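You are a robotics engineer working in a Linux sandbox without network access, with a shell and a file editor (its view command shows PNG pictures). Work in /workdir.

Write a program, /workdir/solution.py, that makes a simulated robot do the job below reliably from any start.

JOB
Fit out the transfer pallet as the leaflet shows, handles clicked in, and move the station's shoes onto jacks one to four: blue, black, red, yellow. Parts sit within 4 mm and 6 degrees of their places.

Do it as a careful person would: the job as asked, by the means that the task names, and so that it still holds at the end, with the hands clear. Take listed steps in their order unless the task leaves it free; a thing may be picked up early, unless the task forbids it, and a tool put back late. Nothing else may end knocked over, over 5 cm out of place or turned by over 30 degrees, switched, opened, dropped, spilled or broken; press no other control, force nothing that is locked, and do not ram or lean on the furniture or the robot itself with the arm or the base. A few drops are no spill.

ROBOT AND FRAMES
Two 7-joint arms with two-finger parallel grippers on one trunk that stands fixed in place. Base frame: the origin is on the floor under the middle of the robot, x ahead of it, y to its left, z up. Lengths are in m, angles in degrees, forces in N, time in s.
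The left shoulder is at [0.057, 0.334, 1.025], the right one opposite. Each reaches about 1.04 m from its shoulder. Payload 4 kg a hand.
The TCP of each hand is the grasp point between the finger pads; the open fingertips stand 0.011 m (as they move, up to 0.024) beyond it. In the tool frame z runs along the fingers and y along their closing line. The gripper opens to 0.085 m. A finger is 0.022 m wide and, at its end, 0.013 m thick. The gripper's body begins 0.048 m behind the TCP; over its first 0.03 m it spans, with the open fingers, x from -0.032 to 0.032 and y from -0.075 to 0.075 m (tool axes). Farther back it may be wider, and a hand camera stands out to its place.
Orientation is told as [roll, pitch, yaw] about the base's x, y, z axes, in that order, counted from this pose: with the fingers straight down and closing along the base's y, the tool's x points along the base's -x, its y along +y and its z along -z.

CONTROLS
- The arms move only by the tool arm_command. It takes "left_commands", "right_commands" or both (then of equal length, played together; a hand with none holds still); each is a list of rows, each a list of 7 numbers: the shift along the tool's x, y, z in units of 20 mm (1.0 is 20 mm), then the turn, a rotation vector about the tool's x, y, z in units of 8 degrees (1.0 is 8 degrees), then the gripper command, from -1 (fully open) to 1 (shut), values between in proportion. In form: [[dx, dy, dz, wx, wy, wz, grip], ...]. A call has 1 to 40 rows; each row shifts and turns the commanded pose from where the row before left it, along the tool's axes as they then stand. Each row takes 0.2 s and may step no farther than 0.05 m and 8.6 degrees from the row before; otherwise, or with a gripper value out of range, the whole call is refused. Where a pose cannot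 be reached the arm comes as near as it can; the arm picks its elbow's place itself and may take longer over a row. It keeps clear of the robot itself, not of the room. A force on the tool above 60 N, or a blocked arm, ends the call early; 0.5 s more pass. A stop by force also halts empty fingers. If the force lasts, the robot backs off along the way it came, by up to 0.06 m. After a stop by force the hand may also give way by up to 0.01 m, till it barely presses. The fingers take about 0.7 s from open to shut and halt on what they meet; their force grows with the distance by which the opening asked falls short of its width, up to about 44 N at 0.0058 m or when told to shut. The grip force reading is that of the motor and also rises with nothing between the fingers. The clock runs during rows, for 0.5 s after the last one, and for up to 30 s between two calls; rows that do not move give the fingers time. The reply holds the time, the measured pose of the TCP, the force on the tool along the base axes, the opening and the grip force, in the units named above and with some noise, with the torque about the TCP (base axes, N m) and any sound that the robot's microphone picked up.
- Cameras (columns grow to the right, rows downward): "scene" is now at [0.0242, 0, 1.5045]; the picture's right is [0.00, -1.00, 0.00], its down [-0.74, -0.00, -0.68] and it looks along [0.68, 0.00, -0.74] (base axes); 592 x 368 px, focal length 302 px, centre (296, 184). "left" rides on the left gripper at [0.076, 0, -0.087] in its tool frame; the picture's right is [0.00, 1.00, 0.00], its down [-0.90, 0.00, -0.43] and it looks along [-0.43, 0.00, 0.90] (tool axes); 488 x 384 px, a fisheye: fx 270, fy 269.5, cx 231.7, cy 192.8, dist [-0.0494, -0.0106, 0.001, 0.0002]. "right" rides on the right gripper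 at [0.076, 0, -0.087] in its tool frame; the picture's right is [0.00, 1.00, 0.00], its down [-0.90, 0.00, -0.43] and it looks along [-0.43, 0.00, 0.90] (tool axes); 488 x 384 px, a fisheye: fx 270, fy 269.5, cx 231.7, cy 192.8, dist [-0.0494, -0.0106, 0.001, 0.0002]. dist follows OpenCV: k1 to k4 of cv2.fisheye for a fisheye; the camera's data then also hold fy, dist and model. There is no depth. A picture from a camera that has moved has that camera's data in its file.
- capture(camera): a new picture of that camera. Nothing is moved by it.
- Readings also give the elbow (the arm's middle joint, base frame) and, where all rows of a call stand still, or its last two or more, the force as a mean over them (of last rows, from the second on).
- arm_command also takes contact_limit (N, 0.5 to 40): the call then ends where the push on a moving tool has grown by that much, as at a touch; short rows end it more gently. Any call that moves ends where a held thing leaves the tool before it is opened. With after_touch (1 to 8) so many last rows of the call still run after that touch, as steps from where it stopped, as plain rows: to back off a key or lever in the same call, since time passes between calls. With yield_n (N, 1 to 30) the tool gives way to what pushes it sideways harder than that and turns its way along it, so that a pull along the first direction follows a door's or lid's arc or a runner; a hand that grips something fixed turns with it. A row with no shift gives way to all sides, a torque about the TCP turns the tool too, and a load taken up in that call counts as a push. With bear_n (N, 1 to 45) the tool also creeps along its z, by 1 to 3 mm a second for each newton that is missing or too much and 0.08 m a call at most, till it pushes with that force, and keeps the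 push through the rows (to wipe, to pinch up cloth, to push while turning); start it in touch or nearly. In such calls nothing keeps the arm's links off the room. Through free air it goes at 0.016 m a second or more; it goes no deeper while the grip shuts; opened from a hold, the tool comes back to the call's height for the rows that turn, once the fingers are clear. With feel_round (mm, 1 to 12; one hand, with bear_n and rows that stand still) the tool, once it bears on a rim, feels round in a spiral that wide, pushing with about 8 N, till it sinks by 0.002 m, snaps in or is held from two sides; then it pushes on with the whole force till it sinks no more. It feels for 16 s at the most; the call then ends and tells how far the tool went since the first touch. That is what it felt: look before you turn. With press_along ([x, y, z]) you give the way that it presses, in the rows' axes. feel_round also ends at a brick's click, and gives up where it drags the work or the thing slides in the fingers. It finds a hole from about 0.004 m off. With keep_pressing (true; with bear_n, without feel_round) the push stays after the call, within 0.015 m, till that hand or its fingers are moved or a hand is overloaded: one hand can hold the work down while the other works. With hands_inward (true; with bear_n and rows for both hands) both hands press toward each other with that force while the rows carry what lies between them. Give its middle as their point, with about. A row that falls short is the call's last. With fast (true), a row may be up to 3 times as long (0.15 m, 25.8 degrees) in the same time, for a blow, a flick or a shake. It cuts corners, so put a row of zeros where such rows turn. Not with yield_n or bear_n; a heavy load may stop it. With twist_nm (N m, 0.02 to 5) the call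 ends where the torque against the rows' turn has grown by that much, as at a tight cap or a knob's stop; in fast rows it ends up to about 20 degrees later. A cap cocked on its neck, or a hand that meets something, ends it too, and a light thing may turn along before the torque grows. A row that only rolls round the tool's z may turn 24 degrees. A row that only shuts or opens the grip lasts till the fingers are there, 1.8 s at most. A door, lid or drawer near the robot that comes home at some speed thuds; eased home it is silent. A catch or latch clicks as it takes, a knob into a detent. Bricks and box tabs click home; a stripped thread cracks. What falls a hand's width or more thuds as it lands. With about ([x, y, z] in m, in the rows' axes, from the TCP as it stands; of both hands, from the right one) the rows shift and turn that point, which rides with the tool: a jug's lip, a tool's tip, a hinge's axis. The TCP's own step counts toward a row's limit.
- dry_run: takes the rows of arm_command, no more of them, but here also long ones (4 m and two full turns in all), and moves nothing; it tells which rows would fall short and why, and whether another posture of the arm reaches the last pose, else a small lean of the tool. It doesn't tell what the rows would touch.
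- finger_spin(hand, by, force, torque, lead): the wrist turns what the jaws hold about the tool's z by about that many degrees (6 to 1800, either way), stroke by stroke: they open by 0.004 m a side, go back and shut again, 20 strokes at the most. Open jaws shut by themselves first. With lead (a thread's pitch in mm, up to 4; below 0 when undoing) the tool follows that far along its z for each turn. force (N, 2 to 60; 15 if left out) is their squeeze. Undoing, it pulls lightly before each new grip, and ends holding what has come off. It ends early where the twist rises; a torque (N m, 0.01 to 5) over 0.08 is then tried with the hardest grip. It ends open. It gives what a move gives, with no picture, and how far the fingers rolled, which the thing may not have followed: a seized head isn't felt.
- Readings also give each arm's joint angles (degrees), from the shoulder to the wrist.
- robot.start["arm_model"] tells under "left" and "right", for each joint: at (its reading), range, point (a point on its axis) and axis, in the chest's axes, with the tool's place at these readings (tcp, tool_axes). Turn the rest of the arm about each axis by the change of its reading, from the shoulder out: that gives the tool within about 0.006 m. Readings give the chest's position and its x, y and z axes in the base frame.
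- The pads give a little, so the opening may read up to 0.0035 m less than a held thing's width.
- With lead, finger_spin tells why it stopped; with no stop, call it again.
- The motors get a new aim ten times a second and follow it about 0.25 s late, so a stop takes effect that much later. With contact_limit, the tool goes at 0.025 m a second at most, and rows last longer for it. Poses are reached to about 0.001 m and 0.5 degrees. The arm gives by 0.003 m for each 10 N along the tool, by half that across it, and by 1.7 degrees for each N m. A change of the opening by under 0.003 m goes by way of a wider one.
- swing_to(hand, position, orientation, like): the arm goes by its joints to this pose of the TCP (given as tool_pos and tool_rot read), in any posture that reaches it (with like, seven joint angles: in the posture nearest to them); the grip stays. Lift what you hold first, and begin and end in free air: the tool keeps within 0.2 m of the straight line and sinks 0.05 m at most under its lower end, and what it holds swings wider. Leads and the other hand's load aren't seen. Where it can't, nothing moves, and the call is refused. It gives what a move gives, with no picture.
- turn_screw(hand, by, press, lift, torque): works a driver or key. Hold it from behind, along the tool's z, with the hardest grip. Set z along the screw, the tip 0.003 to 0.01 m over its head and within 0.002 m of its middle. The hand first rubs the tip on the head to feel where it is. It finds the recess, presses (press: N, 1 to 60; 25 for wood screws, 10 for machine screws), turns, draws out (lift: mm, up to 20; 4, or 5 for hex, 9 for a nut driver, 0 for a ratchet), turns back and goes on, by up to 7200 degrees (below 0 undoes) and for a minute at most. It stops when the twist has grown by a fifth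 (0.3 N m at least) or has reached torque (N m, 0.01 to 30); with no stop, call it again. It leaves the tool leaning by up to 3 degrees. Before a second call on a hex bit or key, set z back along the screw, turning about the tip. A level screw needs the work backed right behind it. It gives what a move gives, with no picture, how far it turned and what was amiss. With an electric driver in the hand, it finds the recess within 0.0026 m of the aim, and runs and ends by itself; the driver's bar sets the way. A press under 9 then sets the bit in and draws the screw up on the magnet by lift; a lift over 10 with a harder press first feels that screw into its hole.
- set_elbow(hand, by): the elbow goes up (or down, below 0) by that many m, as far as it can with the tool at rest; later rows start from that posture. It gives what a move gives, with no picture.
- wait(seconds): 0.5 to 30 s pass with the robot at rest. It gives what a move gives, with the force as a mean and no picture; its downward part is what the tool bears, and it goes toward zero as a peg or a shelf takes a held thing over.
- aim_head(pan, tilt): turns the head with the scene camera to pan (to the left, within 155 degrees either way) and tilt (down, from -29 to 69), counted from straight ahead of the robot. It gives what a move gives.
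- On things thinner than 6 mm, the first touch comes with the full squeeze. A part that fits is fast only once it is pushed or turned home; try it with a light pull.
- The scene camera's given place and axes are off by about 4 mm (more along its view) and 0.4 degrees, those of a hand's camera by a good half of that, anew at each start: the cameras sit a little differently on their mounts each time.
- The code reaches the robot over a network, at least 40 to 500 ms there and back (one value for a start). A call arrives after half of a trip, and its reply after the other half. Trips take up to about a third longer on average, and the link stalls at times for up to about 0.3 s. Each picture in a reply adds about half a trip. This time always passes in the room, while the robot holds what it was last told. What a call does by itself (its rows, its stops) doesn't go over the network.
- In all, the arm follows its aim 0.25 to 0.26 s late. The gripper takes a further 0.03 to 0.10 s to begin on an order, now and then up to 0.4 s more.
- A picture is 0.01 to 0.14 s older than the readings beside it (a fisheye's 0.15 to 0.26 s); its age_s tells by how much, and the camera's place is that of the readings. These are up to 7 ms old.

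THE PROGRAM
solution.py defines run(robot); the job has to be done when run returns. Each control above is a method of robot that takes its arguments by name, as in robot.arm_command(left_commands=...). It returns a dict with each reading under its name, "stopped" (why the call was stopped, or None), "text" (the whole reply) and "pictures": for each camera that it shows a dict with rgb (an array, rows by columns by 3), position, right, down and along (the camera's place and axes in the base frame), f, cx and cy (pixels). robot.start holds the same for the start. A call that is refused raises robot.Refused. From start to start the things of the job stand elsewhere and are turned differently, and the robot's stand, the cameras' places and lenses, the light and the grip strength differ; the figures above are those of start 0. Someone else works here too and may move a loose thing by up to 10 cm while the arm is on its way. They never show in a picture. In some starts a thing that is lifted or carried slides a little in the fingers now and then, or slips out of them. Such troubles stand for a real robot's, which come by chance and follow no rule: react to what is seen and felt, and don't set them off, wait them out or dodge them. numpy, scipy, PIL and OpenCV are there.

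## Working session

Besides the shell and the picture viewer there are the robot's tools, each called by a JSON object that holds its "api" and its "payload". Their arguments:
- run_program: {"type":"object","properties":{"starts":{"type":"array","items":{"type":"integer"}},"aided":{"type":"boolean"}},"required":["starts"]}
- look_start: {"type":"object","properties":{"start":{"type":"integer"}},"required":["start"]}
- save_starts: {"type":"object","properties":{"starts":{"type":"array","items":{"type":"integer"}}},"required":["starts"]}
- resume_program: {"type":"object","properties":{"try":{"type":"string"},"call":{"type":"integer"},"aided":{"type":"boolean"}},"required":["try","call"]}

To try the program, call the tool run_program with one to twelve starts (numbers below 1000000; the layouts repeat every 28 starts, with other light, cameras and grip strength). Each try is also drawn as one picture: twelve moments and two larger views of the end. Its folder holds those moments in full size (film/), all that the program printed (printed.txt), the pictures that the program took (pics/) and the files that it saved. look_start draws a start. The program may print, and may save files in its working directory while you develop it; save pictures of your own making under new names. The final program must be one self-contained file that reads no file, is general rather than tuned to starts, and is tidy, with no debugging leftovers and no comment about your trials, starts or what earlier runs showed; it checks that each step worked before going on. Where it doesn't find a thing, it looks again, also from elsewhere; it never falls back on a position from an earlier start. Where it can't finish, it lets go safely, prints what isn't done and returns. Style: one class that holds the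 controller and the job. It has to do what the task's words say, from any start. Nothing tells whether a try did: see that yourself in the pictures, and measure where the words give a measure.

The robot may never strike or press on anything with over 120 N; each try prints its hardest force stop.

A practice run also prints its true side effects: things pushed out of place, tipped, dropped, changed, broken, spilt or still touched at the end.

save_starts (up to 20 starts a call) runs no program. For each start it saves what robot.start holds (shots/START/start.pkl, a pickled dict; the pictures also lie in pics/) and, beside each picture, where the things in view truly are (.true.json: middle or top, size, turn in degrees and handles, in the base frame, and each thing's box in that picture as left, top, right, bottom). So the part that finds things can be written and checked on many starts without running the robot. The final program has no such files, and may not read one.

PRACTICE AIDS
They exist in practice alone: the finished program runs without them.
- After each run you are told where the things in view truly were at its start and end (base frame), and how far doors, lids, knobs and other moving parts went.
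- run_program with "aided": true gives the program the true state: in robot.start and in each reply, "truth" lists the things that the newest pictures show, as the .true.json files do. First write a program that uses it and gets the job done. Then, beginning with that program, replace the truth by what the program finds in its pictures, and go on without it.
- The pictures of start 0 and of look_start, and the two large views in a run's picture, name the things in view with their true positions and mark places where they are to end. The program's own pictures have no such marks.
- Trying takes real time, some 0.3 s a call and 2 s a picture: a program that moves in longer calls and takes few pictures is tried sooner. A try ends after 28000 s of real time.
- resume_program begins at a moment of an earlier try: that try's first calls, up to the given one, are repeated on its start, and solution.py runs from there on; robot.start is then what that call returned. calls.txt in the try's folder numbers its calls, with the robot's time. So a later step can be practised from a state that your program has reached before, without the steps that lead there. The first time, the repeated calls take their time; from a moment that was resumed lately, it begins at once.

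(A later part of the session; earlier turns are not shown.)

```bash
cd /workdir; cat src/40_arm.py src/45_grips.py
```

```text
# ---------------------------------------------------------------- the arms

HANDS = ('left', 'right')
OTHER = {'left': 'right', 'right': 'left'}
SIDE = {'left': 1, 'right': -1}
FINGERS_DOWN = np.diag([-1.0, 1.0, -1.0])       # the tool's axes when its orientation reads zero
UPPER_ARM, FOREARM, WRIST, REACH = 0.4208, 0.3143, 0.310, 0.718


def shoulder(hand):
    return np.array([0.059, 0.334 * SIDE[hand], 1.025])


def angle_about(axis, a, b):
    return np.degrees(np.arctan2((np.cross(a, b) * axis).sum(axis=-1), (a * b).sum(axis=-1)))


def posture(hand, tools):
    """With the elbow up: the wrist's distance from the shoulder, and its roll, bend and twist in degrees."""
    pointer = tools[..., :3, 2]
    out = tools[..., :3, 3] - WRIST * pointer - shoulder(hand)
    distance = np.linalg.norm(out, axis=-1, keepdims=True)
    side = unit(np.cross(UP, out))
    along = (distance ** 2 + UPPER_ARM ** 2 - FOREARM ** 2) / (2 * distance)
    elbow = along * unit(out) + np.sqrt(np.maximum(UPPER_ARM ** 2 - along ** 2, 0)) * np.cross(unit(out), side)
    forearm = unit(out - elbow)
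    hinge = unit(np.cross(forearm, pointer))
    return (distance[..., 0], angle_about(forearm, side, hinge), angle_about(hinge, forearm, pointer),
            angle_about(pointer, hinge, -tools[..., :3, 1]))


def strain(hand, tools):
    """How awkward tool poses are for an arm; infinite where it cannot take them."""
    distance, roll, bend, twist = posture(hand, tools)
    cost = (ramp(distance, 0.66, REACH) ** 2 + ramp(distance, 0.45, 0.3) + ramp(bend, 90, 110) + ramp(bend, 30, 10)
            + ramp(np.abs(roll), 60, 120) + (twist / 160) ** 2)
    able = (distance < REACH) & (distance > 0.3) & (bend < 110) & (bend > 10) & (np.abs(roll) < 120) & (np.abs(twist) < 160)
    return np.where(able, cost, np.inf)


def within_reach(hand, tool):
    """The pose, drawn level toward the shoulder if it lies too far out."""
    out = tool[:3, 3] - WRIST * tool[:3, 2] - shoulder(hand)
    excess = np.linalg.norm(out[:2]) - np.sqrt(max((REACH + 0.004) ** 2 - out[2] ** 2, 0))
    return shifted(tool, -max(excess, 0) * unit(out * (1, 1, 0)))


def sweep(start, goal, extra=0.0, stride=0.035):
    """Poses a row apart along a straight line; the tool's z takes its shortest arc, extra adds whole turns about it."""
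    axis = unit(np.cross(start[:3, 2], goal[:3, 2]))
    swing = axis * np.arccos(np.clip(start[:3, 2] @ goal[:3, 2], -1, 1))
    twist = angle_about(goal[:3, 2], spin(swing) @ start[:3, 0], goal[:3, 0]) + extra
    count = 1 + int(max(apart(start, goal)[0] / stride, np.hypot(np.degrees(np.linalg.norm(swing)), twist) / min(7.5, 800 * stride)))
    shares = np.arange(1, count + 1) / count
    return pose(start[:3, 3] + shares[:, None] * (goal - start)[:3, 3],
                spin(shares[:, None] * swing) @ start[:3, :3] @ turn('z', shares * twist))


def through(*stops, stride=0.035):
    """Poses a row apart from the first stop, which is left out, through all others."""
    return np.concatenate([sweep(start, goal, stride=stride) for start, goal in zip(stops, stops[1:])])


def course(hand, start, goal, twist):
    """The way between two tool poses that suits the arm best, given the wrist's twist now: straight, or by an easy pose."""
    def trouble(path):
        distance, roll, bend, twists = posture(hand, path)
        twists = np.unwrap(np.r_[twist, twists], period=360)[1:]
        return len(path) + 10 * (ramp(distance, 0.34, 0.28) + ramp(bend, 105, 120) + ramp(bend, 15, 0) + ramp(np.abs(roll), 115, 150)
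                                 + 10 * ramp(np.abs(twists), 163, 200)).sum()

    paths = [sweep(start, goal, extra) for extra in (0, -360, 360)]
    middle = (start[:3, 3] + goal[:3, 3]) / 2
    for tilt, share in product((15, 40), (0.2, 0.5, 0.8)):
        easy = pose(middle, pointing(tilt, bearing(hand, middle), share * twist + (1 - share) * posture(hand, goal)[3]))
        paths.append(np.r_[sweep(start, easy), sweep(easy, goal)])
    return min(paths, key=trouble)


def bearing(hand, point):
    return np.degrees(np.arctan2(point[1] - shoulder(hand)[1], point[0] - shoulder(hand)[0]))


def home(hand):
    """Out to the side, clear of the other arm and of the head's view."""
    return pose((0.5, 0.62 * SIDE[hand], 1.02), pointing(20, 30 * SIDE[hand]))


def looking_at(point, rotation, distance):
    """The tool pose that has the point a little above the middle of its camera's picture, clear of the fingers."""
    return pose(point, rotation) @ inverse(pose(carry(CAMERA, (0, -0.08 * distance, distance))))


def vantages(hand, point, floor, count, seed):
    """Easy tool poses above a floor that look at a point from sides as different as may be."""
    chance = np.random.default_rng(seed)
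    rotations = pointing(chance.uniform(5, 55, 400), bearing(hand, point) + chance.uniform(-80, 80, 400), chance.uniform(-100, 100, 400))
    tools = looking_at(point, rotations, 0.24)
    lowest = carry(tools, hand_shape(85).skin)[..., 2].min(axis=1)
    tools = shifted(tools, (tools @ CAMERA)[:, :3, 2] * (np.maximum(floor - lowest, 0) / (tools @ CAMERA)[:, 2, 2])[:, None])
    effort = strain(hand, tools) + 8 * np.linalg.norm(tools[:, :3, 3] - point, axis=1)
    tools = tools[np.argsort(effort)[:min(120, np.isfinite(effort).sum())]]
    chosen = tools[thinned(np.c_[2 * (tools @ CAMERA)[:, :3, 2], tools[:, :3, 1]], count)] if len(tools) else tools
    return chosen[np.argsort(posture(hand, chosen)[3])]

# ---------------------------------------------------------------- grips

# Where a part may be pinched: a point (mm), the axis along which the fingers close, and a cost for that place.
SITES = {
    'handle': [((0, 0, 53.5), 'y', 0), ((-22, 0, 53.5), 'y', 1), ((22, 0, 53.5), 'y', 1),
               ((-18, 0, 53.5), 'z', 0.3), ((18, 0, 53.5), 'z', 0.3), ((-40, 0, 20), 'x', 1.5), ((40, 0, 20), 'x', 1.5)],
    'post': [((0, 0, 47), 'y', 0), ((0, 0, 44.5), 'x', 0.6), ((0, 0, 18), 'y', 0.3), ((0, 0, 18), 'x', 0.4)],
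    'rest': [((0, 0, 84), 'x', 0), ((0, 0, 92), 'y', 0.2), ((0, 0, 62), 'x', 0.2), ((0, 0, 62), 'y', 0.2),
             ((0, 0, 25), 'x', 0.4), ((0, 0, 25), 'y', 0.4)],
    'shoe': [((-8, 0, 66), 'y', 0), ((-32, 0, 64), 'y', 0.4), ((-92, 0, 73), 'y', 1.0), ((-14, 0, 14), 'y', 1.0),
             ((-96, 2, 68), 'z', 2.0)]}
DEPTHS = ((18, 0), (10, 0.1), (3, 0.5), (-3, 1.0))      # fingertips beyond the site (mm), and the cost of so shallow a grip
SLACKS = ((0.026, 0), (0.016, 0.2), (0.010, 0.6))       # opening beyond the part's width, and the cost of so little
APPROACH = 0.07
FIELD_CORNER, FIELD_CELL, FIELD_SIZE = np.array([-0.076, 0.0, -0.40], np.float32), 0.002, (104, 56, 230)


@lru_cache(maxsize=None)
def hand_field(opening):
    """Distances (mm) from the space that the hand sweeps on its way in, over a grid on one side of the tool frame."""
    grid = FIELD_CORNER + np.moveaxis(np.indices(FIELD_SIZE, np.float32), 0, -1) * np.float32(FIELD_CELL)
    field = np.full(FIELD_SIZE, 25, np.float32)
    for frame, half in zip(*hand_blocks(opening)):
        extent = np.abs(frame[:3, :3]) @ half + 0.025
        low, high = (((frame[:3, 3] + side * extent - FIELD_CORNER) / FIELD_CELL).astype(int).clip(0) for side in (-1, 1))
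        near = tuple(map(slice, low, high + 1))
        outside = np.maximum(np.abs(carry(inverse(frame), grid[near])) - half, 0)
        field[near] = np.minimum(field[near], np.linalg.norm(outside, axis=-1) / MM)
    cells = 2 * round(APPROACH / FIELD_CELL / 2)
    field = minimum_filter1d(field, cells + 1, axis=2, mode='nearest', origin=-cells // 2)
    field[:, :, 0] = 25
    return field.round().astype(np.uint8)


def whole(opening):
    """An opening in mm, rounded to one of a few steps."""
    return np.minimum(4 * np.round(np.asarray(opening) / MM / 4), WIDEST / MM).astype(int)


def room(tools, openings, points):
    """For each tool pose and opening, the least distance (m) between the points and the hand on its way in."""
    gaps = np.zeros(len(tools))
    for k, (frame, opening) in enumerate(zip(inverse(tools).astype(np.float32), whole(openings))):
        local = carry(frame, points)
        local[:, 1] = np.abs(local[:, 1])
        cells = ((local - FIELD_CORNER) / np.float32(FIELD_CELL) + 0.5).astype(np.int32)
        gaps[k] = hand_field(opening).take(np.ravel_multi_index(cells.T, FIELD_SIZE, mode='clip')).min(initial=25) * MM
    return gaps


def pinched(points):
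    """Width and middle of what lies between the pads, given its skin in the tool frame, and the share of a pad it covers."""
    between = points[(np.abs(points[:, 0]) < 0.011) & (points[:, 2] < 0) & (points[:, 2] > -0.036) & (np.abs(points[:, 1]) < 0.042), 1]
    if len(between) < 6:
        return 0.0, 0.0, 0
    touching = min((between > between.max() - 0.002).sum(), (between < between.min() + 0.002).sum())
    return np.ptp(between), (between.max() + between.min()) / 2, touching


@lru_cache(maxsize=None)
def grips_of(kind):
    """All ways to hold a part: the tool's pose in the part's frame, the width held, and a cost."""
    shape = shape_of('leather' if kind == 'shoe' else kind)
    closing = {'x': turn('z', 90), 'y': np.eye(3), 'z': turn('x', 90)}
    skews = (0, -14, 14) if kind == 'shoe' else (0,)
    frames, widths, costs = [], [], []
    for (point, axis, cost), angle, skew, (depth, shallow) in product(SITES[kind], range(0, 360, 15), skews, DEPTHS):
        tips = pose(np.multiply(point, MM), closing[axis] @ turn('YX', angle, skew)) @ pose((0, 0, depth * MM))
        if point[0] < -60 and abs(tips[0, 2]) > 0.72:       # taken end on, a shoe's tapering toe squeezes out
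            continue
        width, middle, touching = pinched(carry(inverse(tips), shape.skin))
        tool = tips @ pose((0, middle, -fingertip(width)))
        if touching * shape.grain ** 2 > 30 and width < 0.072 and room(tool[None], [width + 0.012], shape.skin)[0] >= 0.003:
            frames += [tool, tool @ pose(rotation=turn('z', 180))]
            widths += [width] * 2
            costs += [cost + shallow + abs(skew) / 12 + 0.8 * ramp(touching * shape.grain ** 2, 200, 30)] * 2
    return SimpleNamespace(frames=np.array(frames), widths=np.array(widths), costs=np.array(costs), margin=0.004)


def rate(grips, frame, obstacles, bench, wanted=True):
    """What it costs each hand to grip or release a part that rests at a pose, and the best opening for each grip."""
    tools = frame @ grips.frames
    costs = np.array([strain(hand, tools) for hand in HANDS]) + 0.25 * (np.degrees(np.arccos(-tools[:, 2, 2].clip(-1, 1))) / 45) ** 2
    usable = np.flatnonzero((np.isfinite(costs) & wanted).any(axis=0))
    lowest = np.array([carry(tools[k], hand_shape(whole(grips.widths[k]).item()).skin)[:, 2].min() for k in usable]) - bench
    usable, lowest = usable[lowest > grips.margin - 0.003], lowest[lowest > grips.margin - 0.003]
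    obstacles = obstacles[np.linalg.norm(obstacles - frame[:3, 3], axis=1) < 0.32]
    crowding, openings = np.full(len(tools), np.inf), np.zeros(len(tools))
    for slack, price in SLACKS:
        todo = crowding[usable] > price + 0.1
        opening = whole(grips.widths[usable[todo]] + slack) * MM
        gaps = room(tools[usable[todo]], opening, obstacles)
        cost = np.where(gaps >= grips.margin, price + 3 * ramp(gaps, 0.014, 0.002) ** 2 + 0.5 * ramp(lowest[todo], 0.005, 0), np.inf)
        better = cost < crowding[usable[todo]]
        crowding[usable[todo][better]], openings[usable[todo][better]] = cost[better], opening[better]
    return costs + crowding, openings


def alike(frames, frame, distance=0.012, degrees=20):
    return ((np.linalg.norm(frames[..., :3, 3] - frame[:3, 3], axis=-1) < distance)
            & ((frames[..., :3, :3] * frame[:3, :3]).sum(axis=(-1, -2)) > 1 + 2 * np.cos(np.radians(degrees))))


def varied(grips, costs, count=70):
    """Indices of the cheapest grips, leaving out those much like a cheaper one."""
    left, chosen = np.argsort(costs)[:np.isfinite(costs).sum()], []
    while len(left) and len(chosen) < count:
        chosen.append(left[0])
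        left = left[~alike(grips.frames[left], grips.frames[left[0]])]
    return np.array(chosen, int)


def meeting(giver, shape, point, given, given_costs, taken, taken_costs):
    """The cheapest way to pass a part from hand to hand at a point: its cost, both grips' indices and the part's pose."""
    spots = pose(point, ATTITUDES) @ pose(-shape.middle)

    def effort(hand, frames):
        tools = spots @ frames[:, None]
        own_side = -SIDE[hand] * tools[..., 1, 2]
        return np.where(own_side > 0.15, strain(hand, tools) + 2 * ramp(own_side, 0.6, 0.15) + 4 * ramp(tools[..., 2, 2], -0.3, 0.5), np.inf)

    def gaps(moving, some, standing, one):
        skin = carry(standing.frames[one], hand_shape(whole(standing.widths[one]).item()).skin)
        return room(moving.frames[some], moving.widths[some] + SLACKS[0][0], skin)

    gives, takes = varied(given, given_costs), varied(taken, taken_costs)
    best = (np.inf, 0, 0, None)
    if len(gives) and len(takes):
        gap = np.minimum([gaps(taken, takes, given, g) for g in gives], np.transpose([gaps(given, gives, taken, t) for t in takes]))
        pairs = np.where(gap > 0.005 + given.margin, 3 * ramp(gap, 0.025, 0.008), np.inf) + given_costs[gives, None] + taken_costs[takes]
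        taking = effort(OTHER[giver], taken.frames[takes])
        for g, costs, giving in zip(gives, pairs, effort(giver, given.frames[gives])):
            totals = costs[:, None] + 0.5 * (giving + taking)
            t, spot = np.unravel_index(totals.argmin(), totals.shape)
            best = min(best, (totals[t, spot], g, takes[t], spots[spot]), key=lambda option: option[0])
    return best
```

```bash
cd /workdir; cat src/50_job.py
```

```text
# ---------------------------------------------------------------- the job

PLACES = [(name, pose(np.multiply(point, MM))) for name, point in (
    *(('handle', (0, y, -SOCKET_DEPTH)) for y in (HANDLE_Y, -HANDLE_Y)),
    *(('post', (POST_X, y, -SOCKET_DEPTH)) for y in BAYS),
    *(('rest', (REST_X, y, -SOCKET_DEPTH)) for y in BAYS),
    *((colour, (POST_X, y, PLATE_TOP - SOCKET_DEPTH)) for colour, y in zip(SHOE_ORDER, BAYS)))]
JACKS = [pose(np.multiply((POST_X, y, PLATE_TOP - STATION_SINK), MM)) for y in BAYS]
FIXTURES = {'station': ('slate', STATION_HEIGHT, -0.1, 0.1), 'rack': ('slate', RACK_HEIGHT, -0.26, -0.1),
            'leaflet': ('paper', 0, 0.1, 0.34)}     # telltale paint, height of the origin, range of x from the pallet's
HALF_TURN = pose(rotation=turn('z', 180))
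DETOUR, HAND_OVER, LAST_RESORT = 3.0, 3.5, 40.0
MOST_MOVES, MOST_SEARCHES, MOST_SETBACKS = 14, 4, 30


def kind_of(name):
    return 'shoe' if name in SHOE_ORDER else name


def seats(name, frame):
    """The poses in which a part fills a place."""
    return [frame] if name in SHOE_ORDER else [frame, frame @ HALF_TURN]


def sits(part, frame, distance=0.004, degrees=6):
    """Whether a part's middle and axes are those of a place."""
    middle = pose(part.shape.middle)
    return part.frame is not None and alike(np.array(seats(part.name, frame)) @ middle, part.frame @ middle, distance, degrees).any()


def missing(part, seen, bar=STILL):
    """Whether a part matches too poorly to be there; each false alarm about it lowers the bar."""
    return seen.match < bar - 0.1 * part.alarms


def cheapest(plans):
    return min(plans, key=lambda plan: plan.cost, default=SimpleNamespace(cost=np.inf))


class Job:
    """The controller and the job. A step that goes wrong raises RuntimeError; the next step starts from what is then known."""

    def __init__(self, robot):
        self.robot, self.reply = robot, robot.start
        self.aim = {hand: self.measured(hand) for hand in HANDS}
        self.opening = dict.fromkeys(HANDS, WIDEST)
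        self.gains = {camera: np.ones(3, np.float32) for camera in (*HANDS, 'scene')}
        self.mounts = {camera: pose() for camera in self.gains}
        self.fixtures, self.bench, self.inland = {}, BENCH_HEIGHT, None
        self.parts = [SimpleNamespace(name=name, kind=kind_of(name), shape=shape_of(name), frame=None, last=None, hunch=None, hand=None,
                                      grip=None, hold=None, seeming=None, width=0.0, clicked=False, errand=None,
                                      moves=0, searches=0, alarms=0, shunned=[]) for name, _ in PLACES]
        self.pictures, self.setbacks, self.chance = 0, 0, np.random.default_rng(0)

    def run(self):
        checked = False
        for _ in range(200):
            try:
                if self.inland is None:
                    self.survey()
                elif self.step():
                    checked = False
                elif checked:
                    break
                else:
                    self.check()
                    checked = True
            except (RuntimeError, self.robot.Refused) as setback:
                print('Setback:', setback)
                self.setbacks += 1
                if self.setbacks > (3 if self.inland is None else MOST_SETBACKS):
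                    break
        self.finish()

    def step(self):
        """Does the next thing that there is to do; False if there is none."""
        held = [part for part in self.parts if part.hand]
        lost = [part for part in self.parts if part.frame is None and part.searches < MOST_SEARCHES]
        if held:
            self.deliver(held[0])
        elif lost:
            self.search(lost[0])
        elif pairs := self.next_pairs():
            self.fetch(*self.choose(pairs))
        else:
            return False
        return True

    def finish(self):
        for hand in HANDS:
            try:
                if part := self.load(hand):
                    self.abandon(part)
                self.travel(hand, home(hand))
            except (RuntimeError, self.robot.Refused) as setback:
                print('Setback:', setback)
        undone = [f'{name} at {frame[1, 3] / MM:.0f} mm from the middle' for name, frame in PLACES
                  if self.inland is None or not self.filler(name, frame)]
        print('Not done: ' + '; '.join(undone) if undone else 'The pallet is fitted out.')

    # ------------------------------------------------------------ what goes where

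    def on_pallet(self, frame):
        return self.fixtures['pallet'].frame @ frame

    def filler(self, name, place):
        """The part that fills a place on the pallet."""
        return next((part for part in self.parts if part.name == name and not part.hand and sits(part, self.on_pallet(place))
                     and (part.clicked or name != 'handle')), None)

    def loose_parts(self):
        done = [id(self.filler(name, place)) for name, place in PLACES]
        return [part for part in self.parts if part.frame is not None and id(part) not in done]

    def next_pairs(self):
        """Parts and places of the leaflet's first step that is not done, paired from left to right."""
        for name in dict.fromkeys(name for name, _ in PLACES):
            places = [place for own, place in PLACES if own == name and not self.filler(own, place)]
            parts = [part for part in self.loose_parts() if part.name == name and (part.moves < MOST_MOVES or part.hand)]
            if name in SHOE_ORDER:
                places = [place for place in places if all(self.filler(own, under) for own, under in PLACES
                                                           if own in ('post', 'rest') and under[1, 3] == place[1, 3])]
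            if parts and places:
                return list(zip(sorted(parts, key=lambda part: -(part.last if part.hand else part.frame)[1, 3]), places))
        return []

    def goals(self, part, place):
        depth = (18 if part.kind == 'shoe' else SOCKET_DEPTH) * MM
        return [SimpleNamespace(frame=self.on_pallet(seat), local=seat, base='pallet', depth=depth) for seat in seats(part.name, place)]

    def in_the_way(self, part, place):
        """Loose parts that lie where this one is to go."""
        column = cKDTree(np.concatenate([carry(shifted(self.on_pallet(place), UP * up), part.shape.skin) for up in (0, 0.02, 0.04)]))
        return [other for other in self.loose_parts() if other is not part and column.query(carry(other.frame, other.shape.skin))[0].min() < 0.004]

    def choose(self, pairs):
        """The part to fetch next and its plan: one of this step or, if none can go, one that keeps them from going."""
        plans = []
        for part, place in pairs:
            plans.append(cheapest([] if self.in_the_way(part, place) else [self.plan(part, self.goals(part, place))]))
            plans[-1].part, plans[-1].place = part, place
            if plans[-1].cost < DETOUR:
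                break
        best = cheapest(plans)
        if best.cost > 4 * DETOUR:
            part, place = best.part, best.place
            spots = np.array([part.frame[:3, 3], self.on_pallet(place)[:3, 3]])
            near = [other for other in self.loose_parts() if other is not part and np.linalg.norm(other.frame[:3, 3] - spots, axis=1).min() < 0.16]
            blocking = self.in_the_way(part, place) or (
                other for other in near if self.plan(part, self.goals(part, place), other).cost < min(best.cost - 2 * DETOUR, LAST_RESORT))
            for other in blocking:
                aside = self.plan(other, [], clear_of=spots)
                if np.isfinite(aside.cost) and other.moves < MOST_MOVES:
                    other.errand = ([], spots)
                    return other, aside
        best.part.errand = (self.goals(best.part, best.place), None)
        return best.part, best

    # ------------------------------------------------------------ planning

    def things(self, *without):
        return [thing for thing in (*self.fixtures.values(), *self.parts)
                if thing.frame is not None and not any(thing is other for other in without)]

    def obstacles(self, *without):
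        points = np.concatenate([carry(thing.frame, thing.shape.skin) for thing in self.things(*without)])
        return points[points[:, 2] > self.bench + MM].astype(np.float32)

    def whim(self, size=None):
        """Random costs that grow with the setbacks since the last success, so that what fails is not simply repeated."""
        return self.chance.uniform(0, np.clip(1.5 * (self.setbacks - 1), 0, 6), size)

    def plan(self, part, goals, ignored=None, clear_of=None):
        """The cheapest first leg of a part's way to a goal: there at once, to a place to take it up anew, or to the other hand."""
        obstacles, catalog = self.obstacles(part, ignored), grips_of(part.kind)
        prices = catalog.costs + self.whim((2, len(catalog.costs)))
        for hand, frame in part.shunned:
            prices[HANDS.index(hand)] += 4 * alike(catalog.frames, frame)
        if part.hand:
            actual = inverse(part.hold)
            grips = SimpleNamespace(frames=(part.grip if alike(actual, part.grip, 0.004, 4) else actual)[None], widths=np.array([part.width]), margin=0.001)
            costs, openings = np.where(np.array(HANDS) == part.hand, 0, np.inf)[:, None], [0.0]
        else:
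            grips = catalog
            costs, openings = rate(catalog, part.frame, obstacles, self.bench)
            costs += prices

        def grip(chosen, k, opening):
            return SimpleNamespace(frame=chosen.frames[k], width=chosen.widths[k], opening=opening)

        def carried(target, afterwards):
            there, releases = rate(grips, target.frame, obstacles, self.bench, np.isfinite(costs))
            side, k = np.unravel_index((costs + there).argmin(), costs.shape)
            return SimpleNamespace(cost=(costs + there)[side, k] + afterwards + self.whim(), hand=HANDS[side], grip=grip(grips, k, openings[k]),
                                   target=target, release=releases[k], taking=None)

        best = cheapest([carried(goal, 0) for goal in goals])
        if best.cost < DETOUR + 1:
            return best
        finishing = prices + np.min([rate(catalog, goal.frame, obstacles, self.bench)[0] for goal in goals], axis=0) if goals else 0 * prices
        onward = finishing if goals else finishing + np.inf
        for park in self.parks(part, obstacles, clear_of):
            there = rate(catalog, park.frame, obstacles, self.bench)[0]
            passing = (there + prices).min() + 2 * HAND_OVER + 2 * part.moves
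            afterwards = DETOUR + park.price + min((there + finishing).min(), passing, LAST_RESORT)
            best, onward = cheapest([best, carried(park, afterwards)]), np.minimum(onward, prices + there + afterwards)
        point = np.r_[self.fixtures['pallet'].frame[0, 3] - 0.11, 0, self.bench + 0.16]
        for side, hand in enumerate(HANDS):
            if costs[side].min() + HAND_OVER + onward[1 - side].min() < best.cost:
                cost, k, taken, spot = meeting(hand, part.shape, point, grips, costs[side], catalog, onward[1 - side])
                best = cheapest([best, SimpleNamespace(cost=cost + HAND_OVER + self.whim(), hand=hand, grip=grip(grips, k, openings[k]), target=spot,
                                                       taking=grip(catalog, taken, min(catalog.widths[taken] + SLACKS[0][0], WIDEST)))])
        return best

    def parks(self, part, obstacles, clear_of):
        """Where a part can wait: a shoe on a free jack of the station, any part on a free spot of the bench, or where it was."""
        tree = cKDTree(obstacles)
        parks = [SimpleNamespace(frame=part.last, base=None, depth=0.018, price=LAST_RESORT)] if part.hand else []
        if part.kind == 'shoe':
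            station = self.fixtures['station'].frame
            parks += [SimpleNamespace(frame=station @ jack, local=jack, base='station', depth=0.018, price=0) for jack in JACKS
                      if not any(sits(other, station @ jack, 0.05, 180) for other in self.parts if not other.hand)]
        resting = part.last if part.hand else part.frame
        stance = np.eye(3) if part.kind in ('post', 'rest') else resting[:3, :3]
        if part.kind == 'handle' and stance[2, 2] > 0.9 or part.kind == 'shoe' and stance[2, 2] > 0.95:
            return parks
        spots = PLAN[::2, ::4][self.inland[::2, ::4] > 0.04] + UP * self.bench
        prices = 2 * ramp(self.inland[plan_cells(spots)], 0.13, 0.04) + 2 * ramp(tree.query(spots + UP * 0.09, distance_upper_bound=0.1)[0], 0.1, 0.03)
        if clear_of is not None:
            prices += 20 * ramp(np.linalg.norm(spots[:, None] - clear_of, axis=2).min(axis=1), 0.2, 0.1)
        ranks = prices + 4 * np.abs(spots[:, 1]) + 8 * ramp(spots[:, 0], 0.65, 1.0)
        outline, chosen = part.shape.probes - part.shape.middle, []
        for k in np.argsort(ranks)[:1500]:
            if len(chosen) < 4 and all(np.linalg.norm(spots[k] - spot) > 0.06 for spot in chosen):
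                turns = turn('z', np.arange(0, 180, 45) * (2 if part.kind == 'shoe' else 1)) @ stance
                frames = pose(spots[k] - UP * ((part.shape.vertices - part.shape.middle) @ stance[2]).min(), turns)
                free = tree.query(carry(frames, outline), distance_upper_bound=0.02)[0].min(axis=1) > 0.012
                price = prices[k] + (0 if part.kind in ('post', 'rest') else DETOUR)
                parks += [SimpleNamespace(frame=frame @ pose(-part.shape.middle), base=None, depth=0.0, price=price) for frame in frames[free]]
                chosen += [spots[k]] * bool(free.any())
        return parks
```

```bash
cd /workdir; sed -n 1,270p src/55_job.py
```

```text
    # ------------------------------------------------------------ moving

    def measured(self, hand):
        return pose(self.reply[hand + '_tool_pos'], turn('xyz', *self.reply[hand + '_tool_rot']) @ FINGERS_DOWN)

    def width(self, hand):
        return self.reply[hand + '_gripper_width']

    def force(self, hand):
        return np.array(self.reply[hand + '_wrist_force'])

    def load(self, hand):
        return next((part for part in self.parts if part.hand == hand), None)

    def set_aim(self, hand, tool):
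        self.aim[hand] = tool
        if part := self.load(hand):
            part.frame = tool @ part.hold

    def take(self, reply):
        """Keeps a reply; a snap or a pop in it comes from the handle that is nearest to a hand."""
        self.reply = reply
        snap, pop = reply['text'].rfind('snap'), reply['text'].rfind('pop')
        handles = [part for part in self.parts if part.kind == 'handle' and part.frame is not None]
        if snap != pop and handles:
            min(handles, key=lambda part: min(apart(part.frame, tool)[0] for tool in self.aim.values())).clicked = snap > pop

    def pause(self):
        self.take(self.robot.wait(seconds=0.5))

    def send(self, hand, poses, **limits):
        """Takes a hand through poses that lie a row apart; False if it was stopped on the way."""
        for first in range(0, len(poses), 40):
            chunk = poses[first:first + 40]
            steps = inverse(np.r_[self.aim[hand][None], chunk[:-1]]) @ chunk
            rows = np.c_[steps[:, :3, 3] / 0.02, np.degrees(spin_of(steps[:, :3, :3])) / 8,
                         np.full(len(chunk), 1 - 2 * self.opening[hand] / WIDEST)]
            self.take(self.robot.arm_command(**{hand + '_commands': rows.tolist()}, **limits))
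            astray = self.reply['stopped'] or 'out of reach' in self.reply['text']
            self.set_aim(hand, self.measured(hand) if astray else chunk[-1])
            self.feel_load(hand)
            if astray:
                return False
        return True

    def feel_load(self, hand):
        part = self.load(hand)
        if part and self.width(hand) < 0.35 * part.width:
            self.lose(part)
            raise RuntimeError(f'the {part.name} has left the {hand} hand')

    def glide(self, hand, goal, stride=0.02, **limits):
        return self.send(hand, sweep(self.aim[hand], goal, stride=stride), **limits)

    def set_opening(self, hand, opening):
        if opening != self.opening[hand]:
            self.opening[hand] = opening
            self.send(hand, np.array([self.aim[hand]] * 2))

    def relief(self, hand):
        """How high a hand and its load have to pass over each cell of the plan."""
        heights = np.zeros(PLAN.shape[:2], np.float32)
        if self.inland is not None:
            other = OTHER[hand]
            points = np.r_[self.obstacles(self.load(hand)), carry(self.aim[other], hand_shape(85).skin)]
            blind = not self.load(hand) or any(part.frame is None for part in self.parts)
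            heights[self.inland > -0.03] = self.bench + (0.11 if blind else 0.005)
            np.maximum.at(heights, plan_cells(points), points[:, 2])
        return cv2.dilate(heights, cv2.getStructuringElement(cv2.MORPH_ELLIPSE, (9, 9))) + 0.022

    def body(self, hand):
        """Points on a hand and on what it holds, in the tool frame."""
        part, skin = self.load(hand), hand_shape(round(self.width(hand) / MM)).skin
        return np.r_[skin, carry(part.hold, part.shape.probes)] if part else skin

    def headroom(self, hand, tools):
        """By how much each tool pose has to be raised to pass over all that is under the hand and its load."""
        points = carry(tools, self.body(hand))
        return (self.relief(hand)[plan_cells(points)] - points[..., 2]).max(axis=-1).clip(0)

    def travel(self, hand, goal):
        """Up, over all that stands between, and down to a pose."""
        for attempt in range(3):
            if alike(self.aim[hand], goal, 0.004, 2):
                return
            joints = self.reply[hand + '_joint angles']
            if attempt or joints[1] < 0 or abs(joints[2]) > 75 and not self.load(hand):
                self.unwind(hand)
            path = np.r_[self.aim[hand][None], course(hand, self.aim[hand], goal, SIDE[hand] * self.reply[hand + '_joint angles'][6])]
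            needed = maximum_filter(path[:, 2, 3] + self.headroom(hand, path), 3, mode='nearest')
            path[:, 2, 3] = np.minimum(np.maximum.accumulate(needed), np.maximum.accumulate(needed[::-1])[::-1])
            self.send(hand, through(self.aim[hand], *(within_reach(hand, tool) for tool in path), goal))
        if not alike(self.aim[hand], goal, 0.008, 4):
            raise RuntimeError(f'the {hand} hand did not get where it was sent')

    def unwind(self, hand):
        """Lifts a hand clear and brings its arm back to the posture with the elbow up."""
        self.glide(hand, within_reach(hand, shifted(self.aim[hand], UP * self.headroom(hand, shifted(self.aim[hand], -UP * 0.06)))))
        tool = self.aim[hand]
        _, roll, bend, twist = posture(hand, tool)
        like = [-SIDE[hand] * bearing(hand, backed(tool, WRIST)[:3, 3]), 35, 0, 80, SIDE[hand] * roll, bend, SIDE[hand] * twist]
        try:
            self.take(self.robot.swing_to(hand=hand, position=tool[:3, 3].tolist(), like=np.array(like).tolist(),
                                          orientation=Rotation.from_matrix(tool[:3, :3] @ FINGERS_DOWN).as_euler('xyz', degrees=True).tolist()))
        except self.robot.Refused:
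            self.take(self.robot.set_elbow(hand=hand, by=0.3))
        self.set_aim(hand, self.measured(hand))
        self.feel_load(hand)

    def call_on(self, hand):
        """Gets the other arm out of this one's way."""
        self.travel(OTHER[hand], home(OTHER[hand]))

    def back_off(self, hand, distance=APPROACH):
        self.glide(hand, backed(self.aim[hand], distance), stride=0.01)

    def relax(self, hand, idle):
        """Gives way to what pushes a hand sideways."""
        for _ in range(2):
            self.pause()
            push = (self.force(hand) - idle) * (1, 1, 0)
            if np.linalg.norm(push) < 2.5:
                break
            self.glide(hand, shifted(self.aim[hand], np.clip(0.25 * MM * push, -0.003, 0.003)))

    # ------------------------------------------------------------ seeing

    def look(self, camera):
        self.pause()
        picture = self.robot.capture(camera=camera)['pictures'][camera]
        self.pictures += 1
        view = develop(picture, self.gains[camera])
        self.gains[camera], view.camera = view.gain, camera
        frame = pose(picture['position'], Rotation.from_matrix(np.c_[picture['right'], picture['down'], picture['along']]).as_matrix())
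        if camera in HANDS:
            tool = frame @ inverse(CAMERA)
            self.set_aim(camera, pose((tool + self.measured(camera))[:3, 3] / 2, tool[:3, :3]))
            self.feel_load(camera)
            frame = self.aim[camera] @ CAMERA
        view.frame, view.hands = frame @ self.mounts[camera], []
        for hand, tool in self.aim.items():
            elbow = np.array(self.reply[hand + '_elbow'])
            view.hands += [(hand_shape(round(self.width(hand) / MM)), tool), limb(shoulder(hand), elbow), limb(elbow, backed(tool, WRIST)[:3, 3])]
        return expect(view, self.things())

    def render(self, views, *without):
        return [expect(view, self.things(*without)) for view in views]

    def look_from(self, hand, tools):
        self.call_on(hand)
        views = []
        for tool in tools:
            self.travel(hand, tool)
            self.set_opening(hand, WIDEST)
            views.append(self.look(hand))
        return views

    def look_round(self, hand, point, count=3):
        return self.look_from(hand, vantages(hand, point, self.bench + 0.15, count, self.pictures))

    def tour(self):
        """Pictures of all that the arms can reach, from the head and from both hands; each tour takes them a little differently."""
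        for hand in HANDS:
            self.travel(hand, home(hand))
        views = [self.look('scene')]
        for hand, sideways in (('left', (0.47, 0.15)), ('right', (-0.5, -0.15))):
            points = [(0.59, sideways[0], 0), (0.78, 0.85 * sideways[0], 0), (0.78, 0.7 * sideways[1], 0), (0.59, sideways[1], 0)]
            points = points + UP * (self.bench + 0.02) + np.random.default_rng(self.pictures).uniform(-0.03, 0.03, (4, 3)) * (0.5, 1, 0)
            views += self.look_from(hand, [looking_at(point, pointing(tilt), 0.33) for point, tilt in zip(points, (20, 32, 32, 20))])
        return views

    def survey(self):
        """Finds the pallet, calibrates the cameras on it, then finds all else."""
        views = self.tour()
        pallet = find_fixture(views, shape_of('pallet'), 'yellow', self.bench + PALLET_HEIGHT * MM, 0.55, 0.95)
        if pallet.quality < 0.35:
            raise RuntimeError('the pallet is not in the pictures')
        for hand in HANDS[::-1]:
            views += self.look_round(hand, carry(pallet.frame, (0, 0.07 * SIDE[hand] + 0.07, 0)), 4)
        frame, errors = calibrate(views, shape_of('pallet'), pallet.frame)
        for camera, error in errors.items():
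            self.mounts[camera] = self.mounts[camera] @ error
        for view in views:
            view.frame = view.frame @ errors[view.camera]
        self.settle_in(views, frame)

    def settle_in(self, views, frame):
        self.fixtures = {'pallet': SimpleNamespace(shape=shape_of('pallet'), frame=frame)}
        x, self.bench = frame[0, 3], frame[2, 3] - PALLET_HEIGHT * MM
        self.inland = bench_map(views, self.bench)
        for kinds in (['shoe'], TELLTALES):
            for name, (telltale, height, nearest, farthest) in FIXTURES.items():
                wide = self.render(views[:9], self.fixtures.get(name))
                found = find_fixture(wide, shape_of(name), telltale, self.bench + height * MM, x + nearest, x + farthest)
                self.fixtures[name] = SimpleNamespace(shape=shape_of(name), frame=found.frame)
            self.locate(views, kinds)
        self.refit(views, 'station', leeway(5, 5, 1, 0.01, 0.01, 2))

    def refit(self, views, name, errors):
        """Fits a fixture anew; what stands in it goes with it. False if it does not show where it was."""
        fixture = self.fixtures[name]
        seen = judged(views, fixture.shape, *fit(self.render(views, fixture), fixture.shape, fixture.frame, errors, reaches=(6, 4, 3, 2, 2)))
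        if seen.match > STILL:
            for part in [self.filler(*place) for place in PLACES if name == 'pallet']:
                if part:
                    part.frame = seen.frame @ inverse(fixture.frame) @ part.frame
            fixture.frame = seen.frame
        return seen.match > STILL or seen.covered < 0.15

    def lose(self, part):
        if part.hand:
            part.last = shifted(part.frame, UP * (self.bench - part.frame[2, 3]))
        elif part.frame is not None:
            part.last = part.frame
        part.frame, part.hand, part.hunch = None, None, part.last

    def review(self, views, *without):
        """Checks the resting parts that show well; those that are not where they were count as lost."""
        self.render(views)
        for part in self.things(*self.fixtures.values(), *without):
            close = [view for view in views if np.linalg.norm(view.frame[:3, 3] - part.frame[:3, 3]) < 0.42]
            if close and not part.hand and resemblance(close, part.shape, part.frame)[1] > 0.4:
                seen = judged(close, part.shape, *fit(self.render(close, part), part.shape, part.frame, leeway(2, 2, 2, 1.5, 1.5, 2), reaches=(5, 3, 2)))
                if missing(part, seen):
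                    self.lose(part)
                elif len(close) > 2 and seen.match > PLAIN and not sits(part, seen.frame, 0.0035, 5):
                    part.frame = seen.frame
                self.render(close)

    def locate(self, views, kinds=TELLTALES):
        """Finds lost parts in the views: first where they would be expected, then wherever their colours show."""
        inside = self.inland[::2, ::2] > -0.01
        spots = PLAN[::2, ::2][inside.any(axis=1)][:, inside.any(axis=0)]
        grid = (spots[:, :, None] + UP * (self.bench + np.arange(0.006, 0.15, 0.012))[:, None]).astype(np.float32)
        for kind in kinds:
            shape, tried = shape_of('leather' if kind == 'shoe' else kind), []
            hints = [part.last for part in self.lost(kind) if part.last is not None]
            hints += [self.fixtures['station'].frame @ jack for jack in JACKS if kind == 'shoe']
            for number in range(5):
                names = [part.name for part in self.lost(kind)]
                if not names:
                    break
                self.render(views)
                paints = [paint for paint in TELLTALES[kind] if number and (paint not in SHOE_ORDER or paint in names)]
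                seeds = [(paint, seed) for paint in paints for seed in clusters(views, [paint], grid, shape.radius / 0.06, len(names) + 2 * number - 2)]
                for paint, seed in seeds:
                    if all(paint != old or np.linalg.norm(seed - spot) > 0.02 for old, spot in tried) and (close := nearest_views(views, seed)):
                        tried.append((paint, seed))
                        hints.append(find_near(close, shape, seed, paint, self.bench).frame)
                finds = [refine(close, shape, frame) for frame in hints if (close := nearest_views(views, carry(frame, shape.middle)))]
                hints = [found.frame for found in sorted(finds, key=merit_of, reverse=True) if found.quality > 0.6 * SURE]
                hints = [frame for frame in hints if self.plausible(shape, frame) and not self.adopt(views, kind, shape, frame, SURE + 0.1 * (number < 2))]
            for part, frame in zip(self.lost(kind), hints):
                part.hunch = frame

    def lost(self, kind):
        return [part for part in self.parts if part.kind == kind and part.frame is None]

    def plausible(self, shape, frame):
        """Whether a thing could rest at a pose: on the bench or on something else, and not inside it."""
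        points = carry(frame, shape.skin)
        gaps = cKDTree(self.obstacles()).query(points, distance_upper_bound=0.01)[0]
        lowest = points[:, 2].min() - self.bench
        return (self.inland[plan_cells(carry(frame, shape.middle))] > -0.015 and lowest > -0.006
                and min(lowest, gaps.min()) < 0.006 and (gaps < 0.004).mean() < 0.4)

    def adopt(self, views, kind, shape, frame, bar):
        """Gives a find of some quality to the lost part that it looks like."""
        lost = self.lost(kind)
        close = self.render(nearest_views(views, carry(frame, shape.middle))) if lost else []
```

```bash
cd /workdir; sed -n 270,520p src/55_job.py
```

```text
        close = self.render(nearest_views(views, carry(frame, shape.middle))) if lost else []
        if not close:
            return False
        found = refine(close, shape, frame, reaches=(3, 2))
        if kind == 'shoe':
            colour = max(SHOE_ORDER, key=lambda name: resemblance(close, shape_of(name), frame, [name])[0] - 0.15 * (name == 'black'))
            lost = [part for part in lost if part.name == colour]
        if not lost or found.quality < bar or found.covered < 0.9:
            return False
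        part = min(lost, key=lambda part: np.inf if part.last is None else apart(part.last, frame)[0])
        unmoved = part.last is not None and apart(part.last, frame)[0] < 0.004
        part.clicked, part.alarms = part.clicked and unmoved, (part.alarms + 1) * unmoved
        part.frame, part.searches = self.grounded(found.frame), 0
        return True

    def grounded(self, frame):
        """The pose, at the exact height of the bench, a socket or a jack if it stands upright about that high."""
        floors = np.array([0, RACK_HEIGHT - SOCKET_DEPTH, PALLET_HEIGHT - SOCKET_DEPTH, STATION_HEIGHT + PLATE_TOP - STATION_SINK,
                           PALLET_HEIGHT + PLATE_TOP - SOCKET_DEPTH]) * MM
        on_rack = (np.abs(carry(inverse(self.fixtures['rack'].frame), frame[:3, 3])[:2]) < (0.025, 0.39)).all()
        drops = frame[2, 3] - self.bench - (floors[1:2] if on_rack else np.delete(floors, 1))
        drop = drops[np.abs(drops).argmin()]
        return shifted(frame, -UP * drop) if frame[2, 2] > 0.9999 and abs(drop) < 0.004 else frame

    def search(self, part):
        """Looks for a part where it was last or where something like it has shown and, if that has failed, everywhere."""
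        part.searches += 1
        if part.hunch is None or part.searches % 2 == 0:
            views = self.tour()
        else:
            point = carry(part.hunch, part.shape.middle)
            views = self.look_round('left' if point[1] > 0.03 else 'right', point, 4) + [self.look('scene')]
        self.review(views)
        self.locate(views)

    def check(self):
        """A last look at the pallet from several sides."""
        views = self.look_round('right', self.on_pallet(pose((0, 0, 0.04)))[:3, 3], 4)
        self.refit(views, 'pallet', leeway(2, 2, 1, 0.01, 0.01, 0.5))
        self.review(views)

    # ------------------------------------------------------------ handling

    def fetch(self, part, plan):
        part.moves += 1
        if not np.isfinite(plan.cost):
            self.lose(part)
            raise RuntimeError(f'no grip gets the {part.name} on its way')
        hand = plan.hand
        self.call_on(hand)
        self.travel(hand, backed(part.frame @ plan.grip.frame, APPROACH))
        self.close_on(hand, part, plan.grip)
        part.last = part.frame
        self.attach(hand, part, plan.grip)
        self.glide(hand, within_reach(hand, shifted(self.aim[hand], UP * 0.03)), stride=0.005)
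        part.clicked = False
        self.sight_load(part)

    def close_on(self, hand, part, grip):
        """From the start of the way in: looks, goes in, looks again and shuts the fingers on a part."""
        try:
            self.set_opening(hand, grip.opening)
            for arrived in (False, True):
                view = self.look(hand)
                if not arrived and not part.hand:
                    known = len(self.things())
                    self.review([view], part)
                    if len(self.things()) < known:
                        raise RuntimeError(f'something near the {part.name} has moved')
                seen = track(self.render([view], part), part.shape, part.frame, self.doubt(part, 2.5 if arrived else 7))
                if seen.covered > 0.1 and missing(part, seen, STILL - 0.15 * arrived):
                    if not part.hand:
                        self.lose(part)
                    raise RuntimeError(f'the {part.name} is not where it was')
                middle, before, part.frame = pose(part.shape.middle), part.frame, seen.frame
                if not alike(before @ middle, part.frame @ middle, 0.008, 10):
                    raise RuntimeError(f'the {part.name} has shifted')
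                tool = part.frame @ grip.frame
                if not arrived:
                    self.glide(hand, backed(tool, APPROACH))
                if not self.glide(hand, tool, stride=0.005, contact_limit=6) and not alike(self.aim[hand], tool, 0.004, 4):
                    part.shunned.append((hand, grip.frame))
                    raise RuntimeError(f'the {hand} hand met something on its way to the {part.name}')
            self.set_opening(hand, 0.0)
            if not max(0.004, grip.width - 0.010) < self.width(hand) < grip.width + 0.007:
                part.shunned.append((hand, grip.frame))
                self.set_opening(hand, grip.opening)
                raise RuntimeError(f'the {hand} hand did not shut on the {part.name}')
        except RuntimeError:
            self.back_off(hand)
            raise

    def doubt(self, part, sideways):
        """How far a part may be from where it is thought to be: neither higher nor tilted if it stands upright."""
        leaning = 0.01 if part.frame[2, 2] > 0.9999 and not part.hand else 2
        return leeway(sideways, sideways, leaning, leaning, leaning, sideways)

    def attach(self, hand, part, grip):
        """Measures a part in the shut fingers before it is moved, and notes how it looks there so that a slide will show."""
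        view, = self.render([self.look(hand)], part)
        seen = track([view], part.shape, part.frame, self.doubt(part, 2.5))
        part.frame = seen.frame if seen.match > STILL else part.frame
        part.hand, part.grip, part.hold, part.width = hand, grip.frame, inverse(self.aim[hand]) @ part.frame, self.width(hand) + 0.001
        part.seeming = as_seen(view, part.shape, part.frame)

    def sight_load(self, part):
        """Takes a picture of a held part and follows any slide between the pads or turn about their closing line."""
        view, = self.render([self.look(part.hand)], part)
        tool, shape = self.aim[part.hand], part.seeming
        play = leeway(4, 1.5, 4, 2, 9, 2) if part.kind == 'shoe' else leeway(3, 0.5, 3, 0.5, 5, 0.7)
        pads = backed(tool, 0.01 - fingertip(part.width))
        seen = track([view], shape, part.frame, play, pads)
        if seen.match < STILL + 0.1:
            far = track([view], shape, part.frame, play * (2.5, 1, 2.5, 1, 3.5, 1), pads)
            seen = far if far.match > seen.match + 0.08 else seen
        if seen.match > STILL and edge_shift(view, shape, part.frame, seen.frame) > 2.5:
            part.frame, part.hold = seen.frame, inverse(tool) @ seen.frame
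        return view

    def deliver(self, part):
        goals, clear_of = part.errand
        part.moves += 0.5
        plan = self.plan(part, goals if part.moves < MOST_MOVES else [], clear_of=clear_of)
        if not np.isfinite(plan.cost) or part.moves > MOST_MOVES + 1:
            self.abandon(part)
        elif plan.taking:
            self.hand_over(part, plan)
        else:
            self.set_down(part, plan)

    def hand_over(self, part, plan):
        giver, taker = part.hand, OTHER[part.hand]
        self.call_on(giver)
        tools = {giver: plan.target @ inverse(part.hold), taker: plan.target @ plan.taking.frame}
        points = np.concatenate([carry(tools[giver], self.body(giver)), carry(tools[taker], self.body(taker))])
        rise = max(0, (self.relief(giver)[plan_cells(points)] - points[:, 2]).max())
        self.travel(giver, within_reach(giver, shifted(tools[giver], UP * rise)))
        self.sight_load(part)
        try:
            self.travel(taker, backed(part.frame @ plan.taking.frame, 2 * APPROACH))
            self.glide(taker, backed(part.frame @ plan.taking.frame, APPROACH), contact_limit=8)
            self.close_on(taker, part, plan.taking)
        except RuntimeError:
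            part.shunned.append((taker, plan.taking.frame))
            raise
        release = part.width + SLACKS[0][0]
        self.attach(taker, part, plan.taking)
        self.set_opening(giver, min(release, WIDEST))
        self.back_off(giver, 2 * APPROACH)
        self.call_on(taker)
        self.sight_load(part)

    def set_down(self, part, plan):
        """Brings a part over its place, lowers it till it sits, and lets go."""
        hand, target = part.hand, plan.target
        hover = UP * (target.depth + 0.015)
        self.call_on(hand)
        self.travel(hand, shifted(target.frame, hover) @ inverse(part.hold))
        for _ in range(4):
            seat = self.line_up(part, target, hover)
            if self.insert(part, seat, target):
                break
            self.glide(hand, shifted(self.aim[hand], UP * (hover[2] - self.height_over(part, seat))), stride=0.005)
        else:
            part.shunned.append((hand, inverse(part.hold)))
            part.errand = ([], None)
            raise RuntimeError(f'the {part.name} does not go into its place')
        part.hand, part.frame, part.alarms = None, seat, 0
        self.setbacks *= target.base != 'pallet'
        self.set_opening(hand, plan.release)
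        self.back_off(hand)
        self.review([self.look(hand)])

    def line_up(self, part, target, hover):
        """Measures part and place in one picture taken from over the place; returns the part's pose when it sits."""
        hand, seat = part.hand, target.frame
        for _ in range(3):
            before = part.hold
            view = self.sight_load(part)
            if not alike(before, part.hold, 0.012, 10):
                raise RuntimeError(f'the {part.name} has slid in the fingers')
            if target.base:
                self.refit([view], target.base, leeway(1.5, 1.5, 0.5, 0.01, 0.01, 0.2))
                seat = self.fixtures[target.base].frame @ target.local
            goal = shifted(seat, hover) @ inverse(part.hold)
            if alike(self.aim[hand], goal, 0.008, 3):
                break
            self.glide(hand, goal, stride=0.006)
        return seat

    def height_over(self, part, seat):
        return (self.measured(part.hand) @ part.hold)[2, 3] - seat[2, 3]

    def sink(self, part, seat, force):
        """Lowers a part toward its seat, and a little beyond, till it pushes with a force."""
        hand = part.hand
        self.glide(hand, shifted(self.aim[hand], -UP * (self.height_over(part, seat) + (force + 4) * MM)), stride=0.0015, contact_limit=force)

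    def insert(self, part, seat, target):
        """Lowers a part till it touches, feels for the hole if that is the rim, and presses it home, a handle till it snaps in."""
        hand, tool = part.hand, seat @ inverse(part.hold)
        snapping = part.kind == 'handle' and target.base

        def on_rim():
            return self.height_over(part, seat) > max(target.depth - 0.006, 0.005)

        def home():
            return part.clicked if snapping else self.height_over(part, seat) < 0.0025

        self.glide(hand, shifted(tool, UP * (target.depth + 0.006)), stride=0.004)
        self.set_aim(hand, self.measured(hand))
        idle = self.force(hand)
        self.send(hand, through(self.aim[hand], shifted(tool, UP * (target.depth + 0.003)), shifted(tool, -UP * 0.008), stride=0.0015),
                  contact_limit=4 if target.depth else 2.5)
        if target.depth and on_rim():
            self.sink(part, seat, 8)
        if target.depth and on_rim():
            self.send(hand, self.aim[hand][None], bear_n=10, feel_round=5, press_along=(-UP @ self.aim[hand][:3, :3]).tolist())
            self.set_aim(hand, self.measured(hand))
        for force in (9, 14, 22) if snapping else (7, 11) if target.depth else ():
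            if not home() and not on_rim():
                self.relax(hand, idle)
                self.sink(part, seat, force)
        if snapping:
            return part.clicked
        if abs(self.height_over(part, seat)) > 0.004:
            self.sight_load(part)
        if part.kind == 'shoe' and target.depth and not on_rim():
            self.relax(hand, idle)
            frame = self.measured(hand) @ part.hold
            self.glide(hand, pose(frame[:3, 3], turn('z', heading(seat) - heading(frame))) @ pose(-frame[:3, 3]) @ self.aim[hand])
        return self.height_over(part, seat) < (0.008 if part.kind == 'shoe' else 0.005)

    def abandon(self, part):
        """Lowers a part that has nowhere to go, as it is held, onto a free spot of the bench nearby and lets go."""
        hand = part.hand
        lowest = carry(self.aim[hand], self.body(hand))[:, 2].min()
        spots = PLAN[::4, ::4][self.inland[::4, ::4] > 0.06] - carry(part.frame, part.shape.middle) * (1, 1, 0)
        tools = shifted(self.aim[hand], spots + UP * (self.bench + 0.03 - lowest))
        tool = tools[(20 * self.headroom(hand, tools) + np.linalg.norm(spots, axis=1) + strain(hand, tools).clip(0, 9)).argmin()]
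        with suppress(RuntimeError):
            self.travel(hand, shifted(tool, UP * self.headroom(hand, tool)))
            self.glide(hand, shifted(self.aim[hand], UP * (tool[2, 3] - 0.04 - self.aim[hand][2, 3])), stride=0.004, contact_limit=3)
        self.lose(part)
        self.set_opening(hand, min(part.width + SLACKS[0][0], WIDEST))
        self.back_off(hand)


def run(robot):
    Job(robot).run()
```

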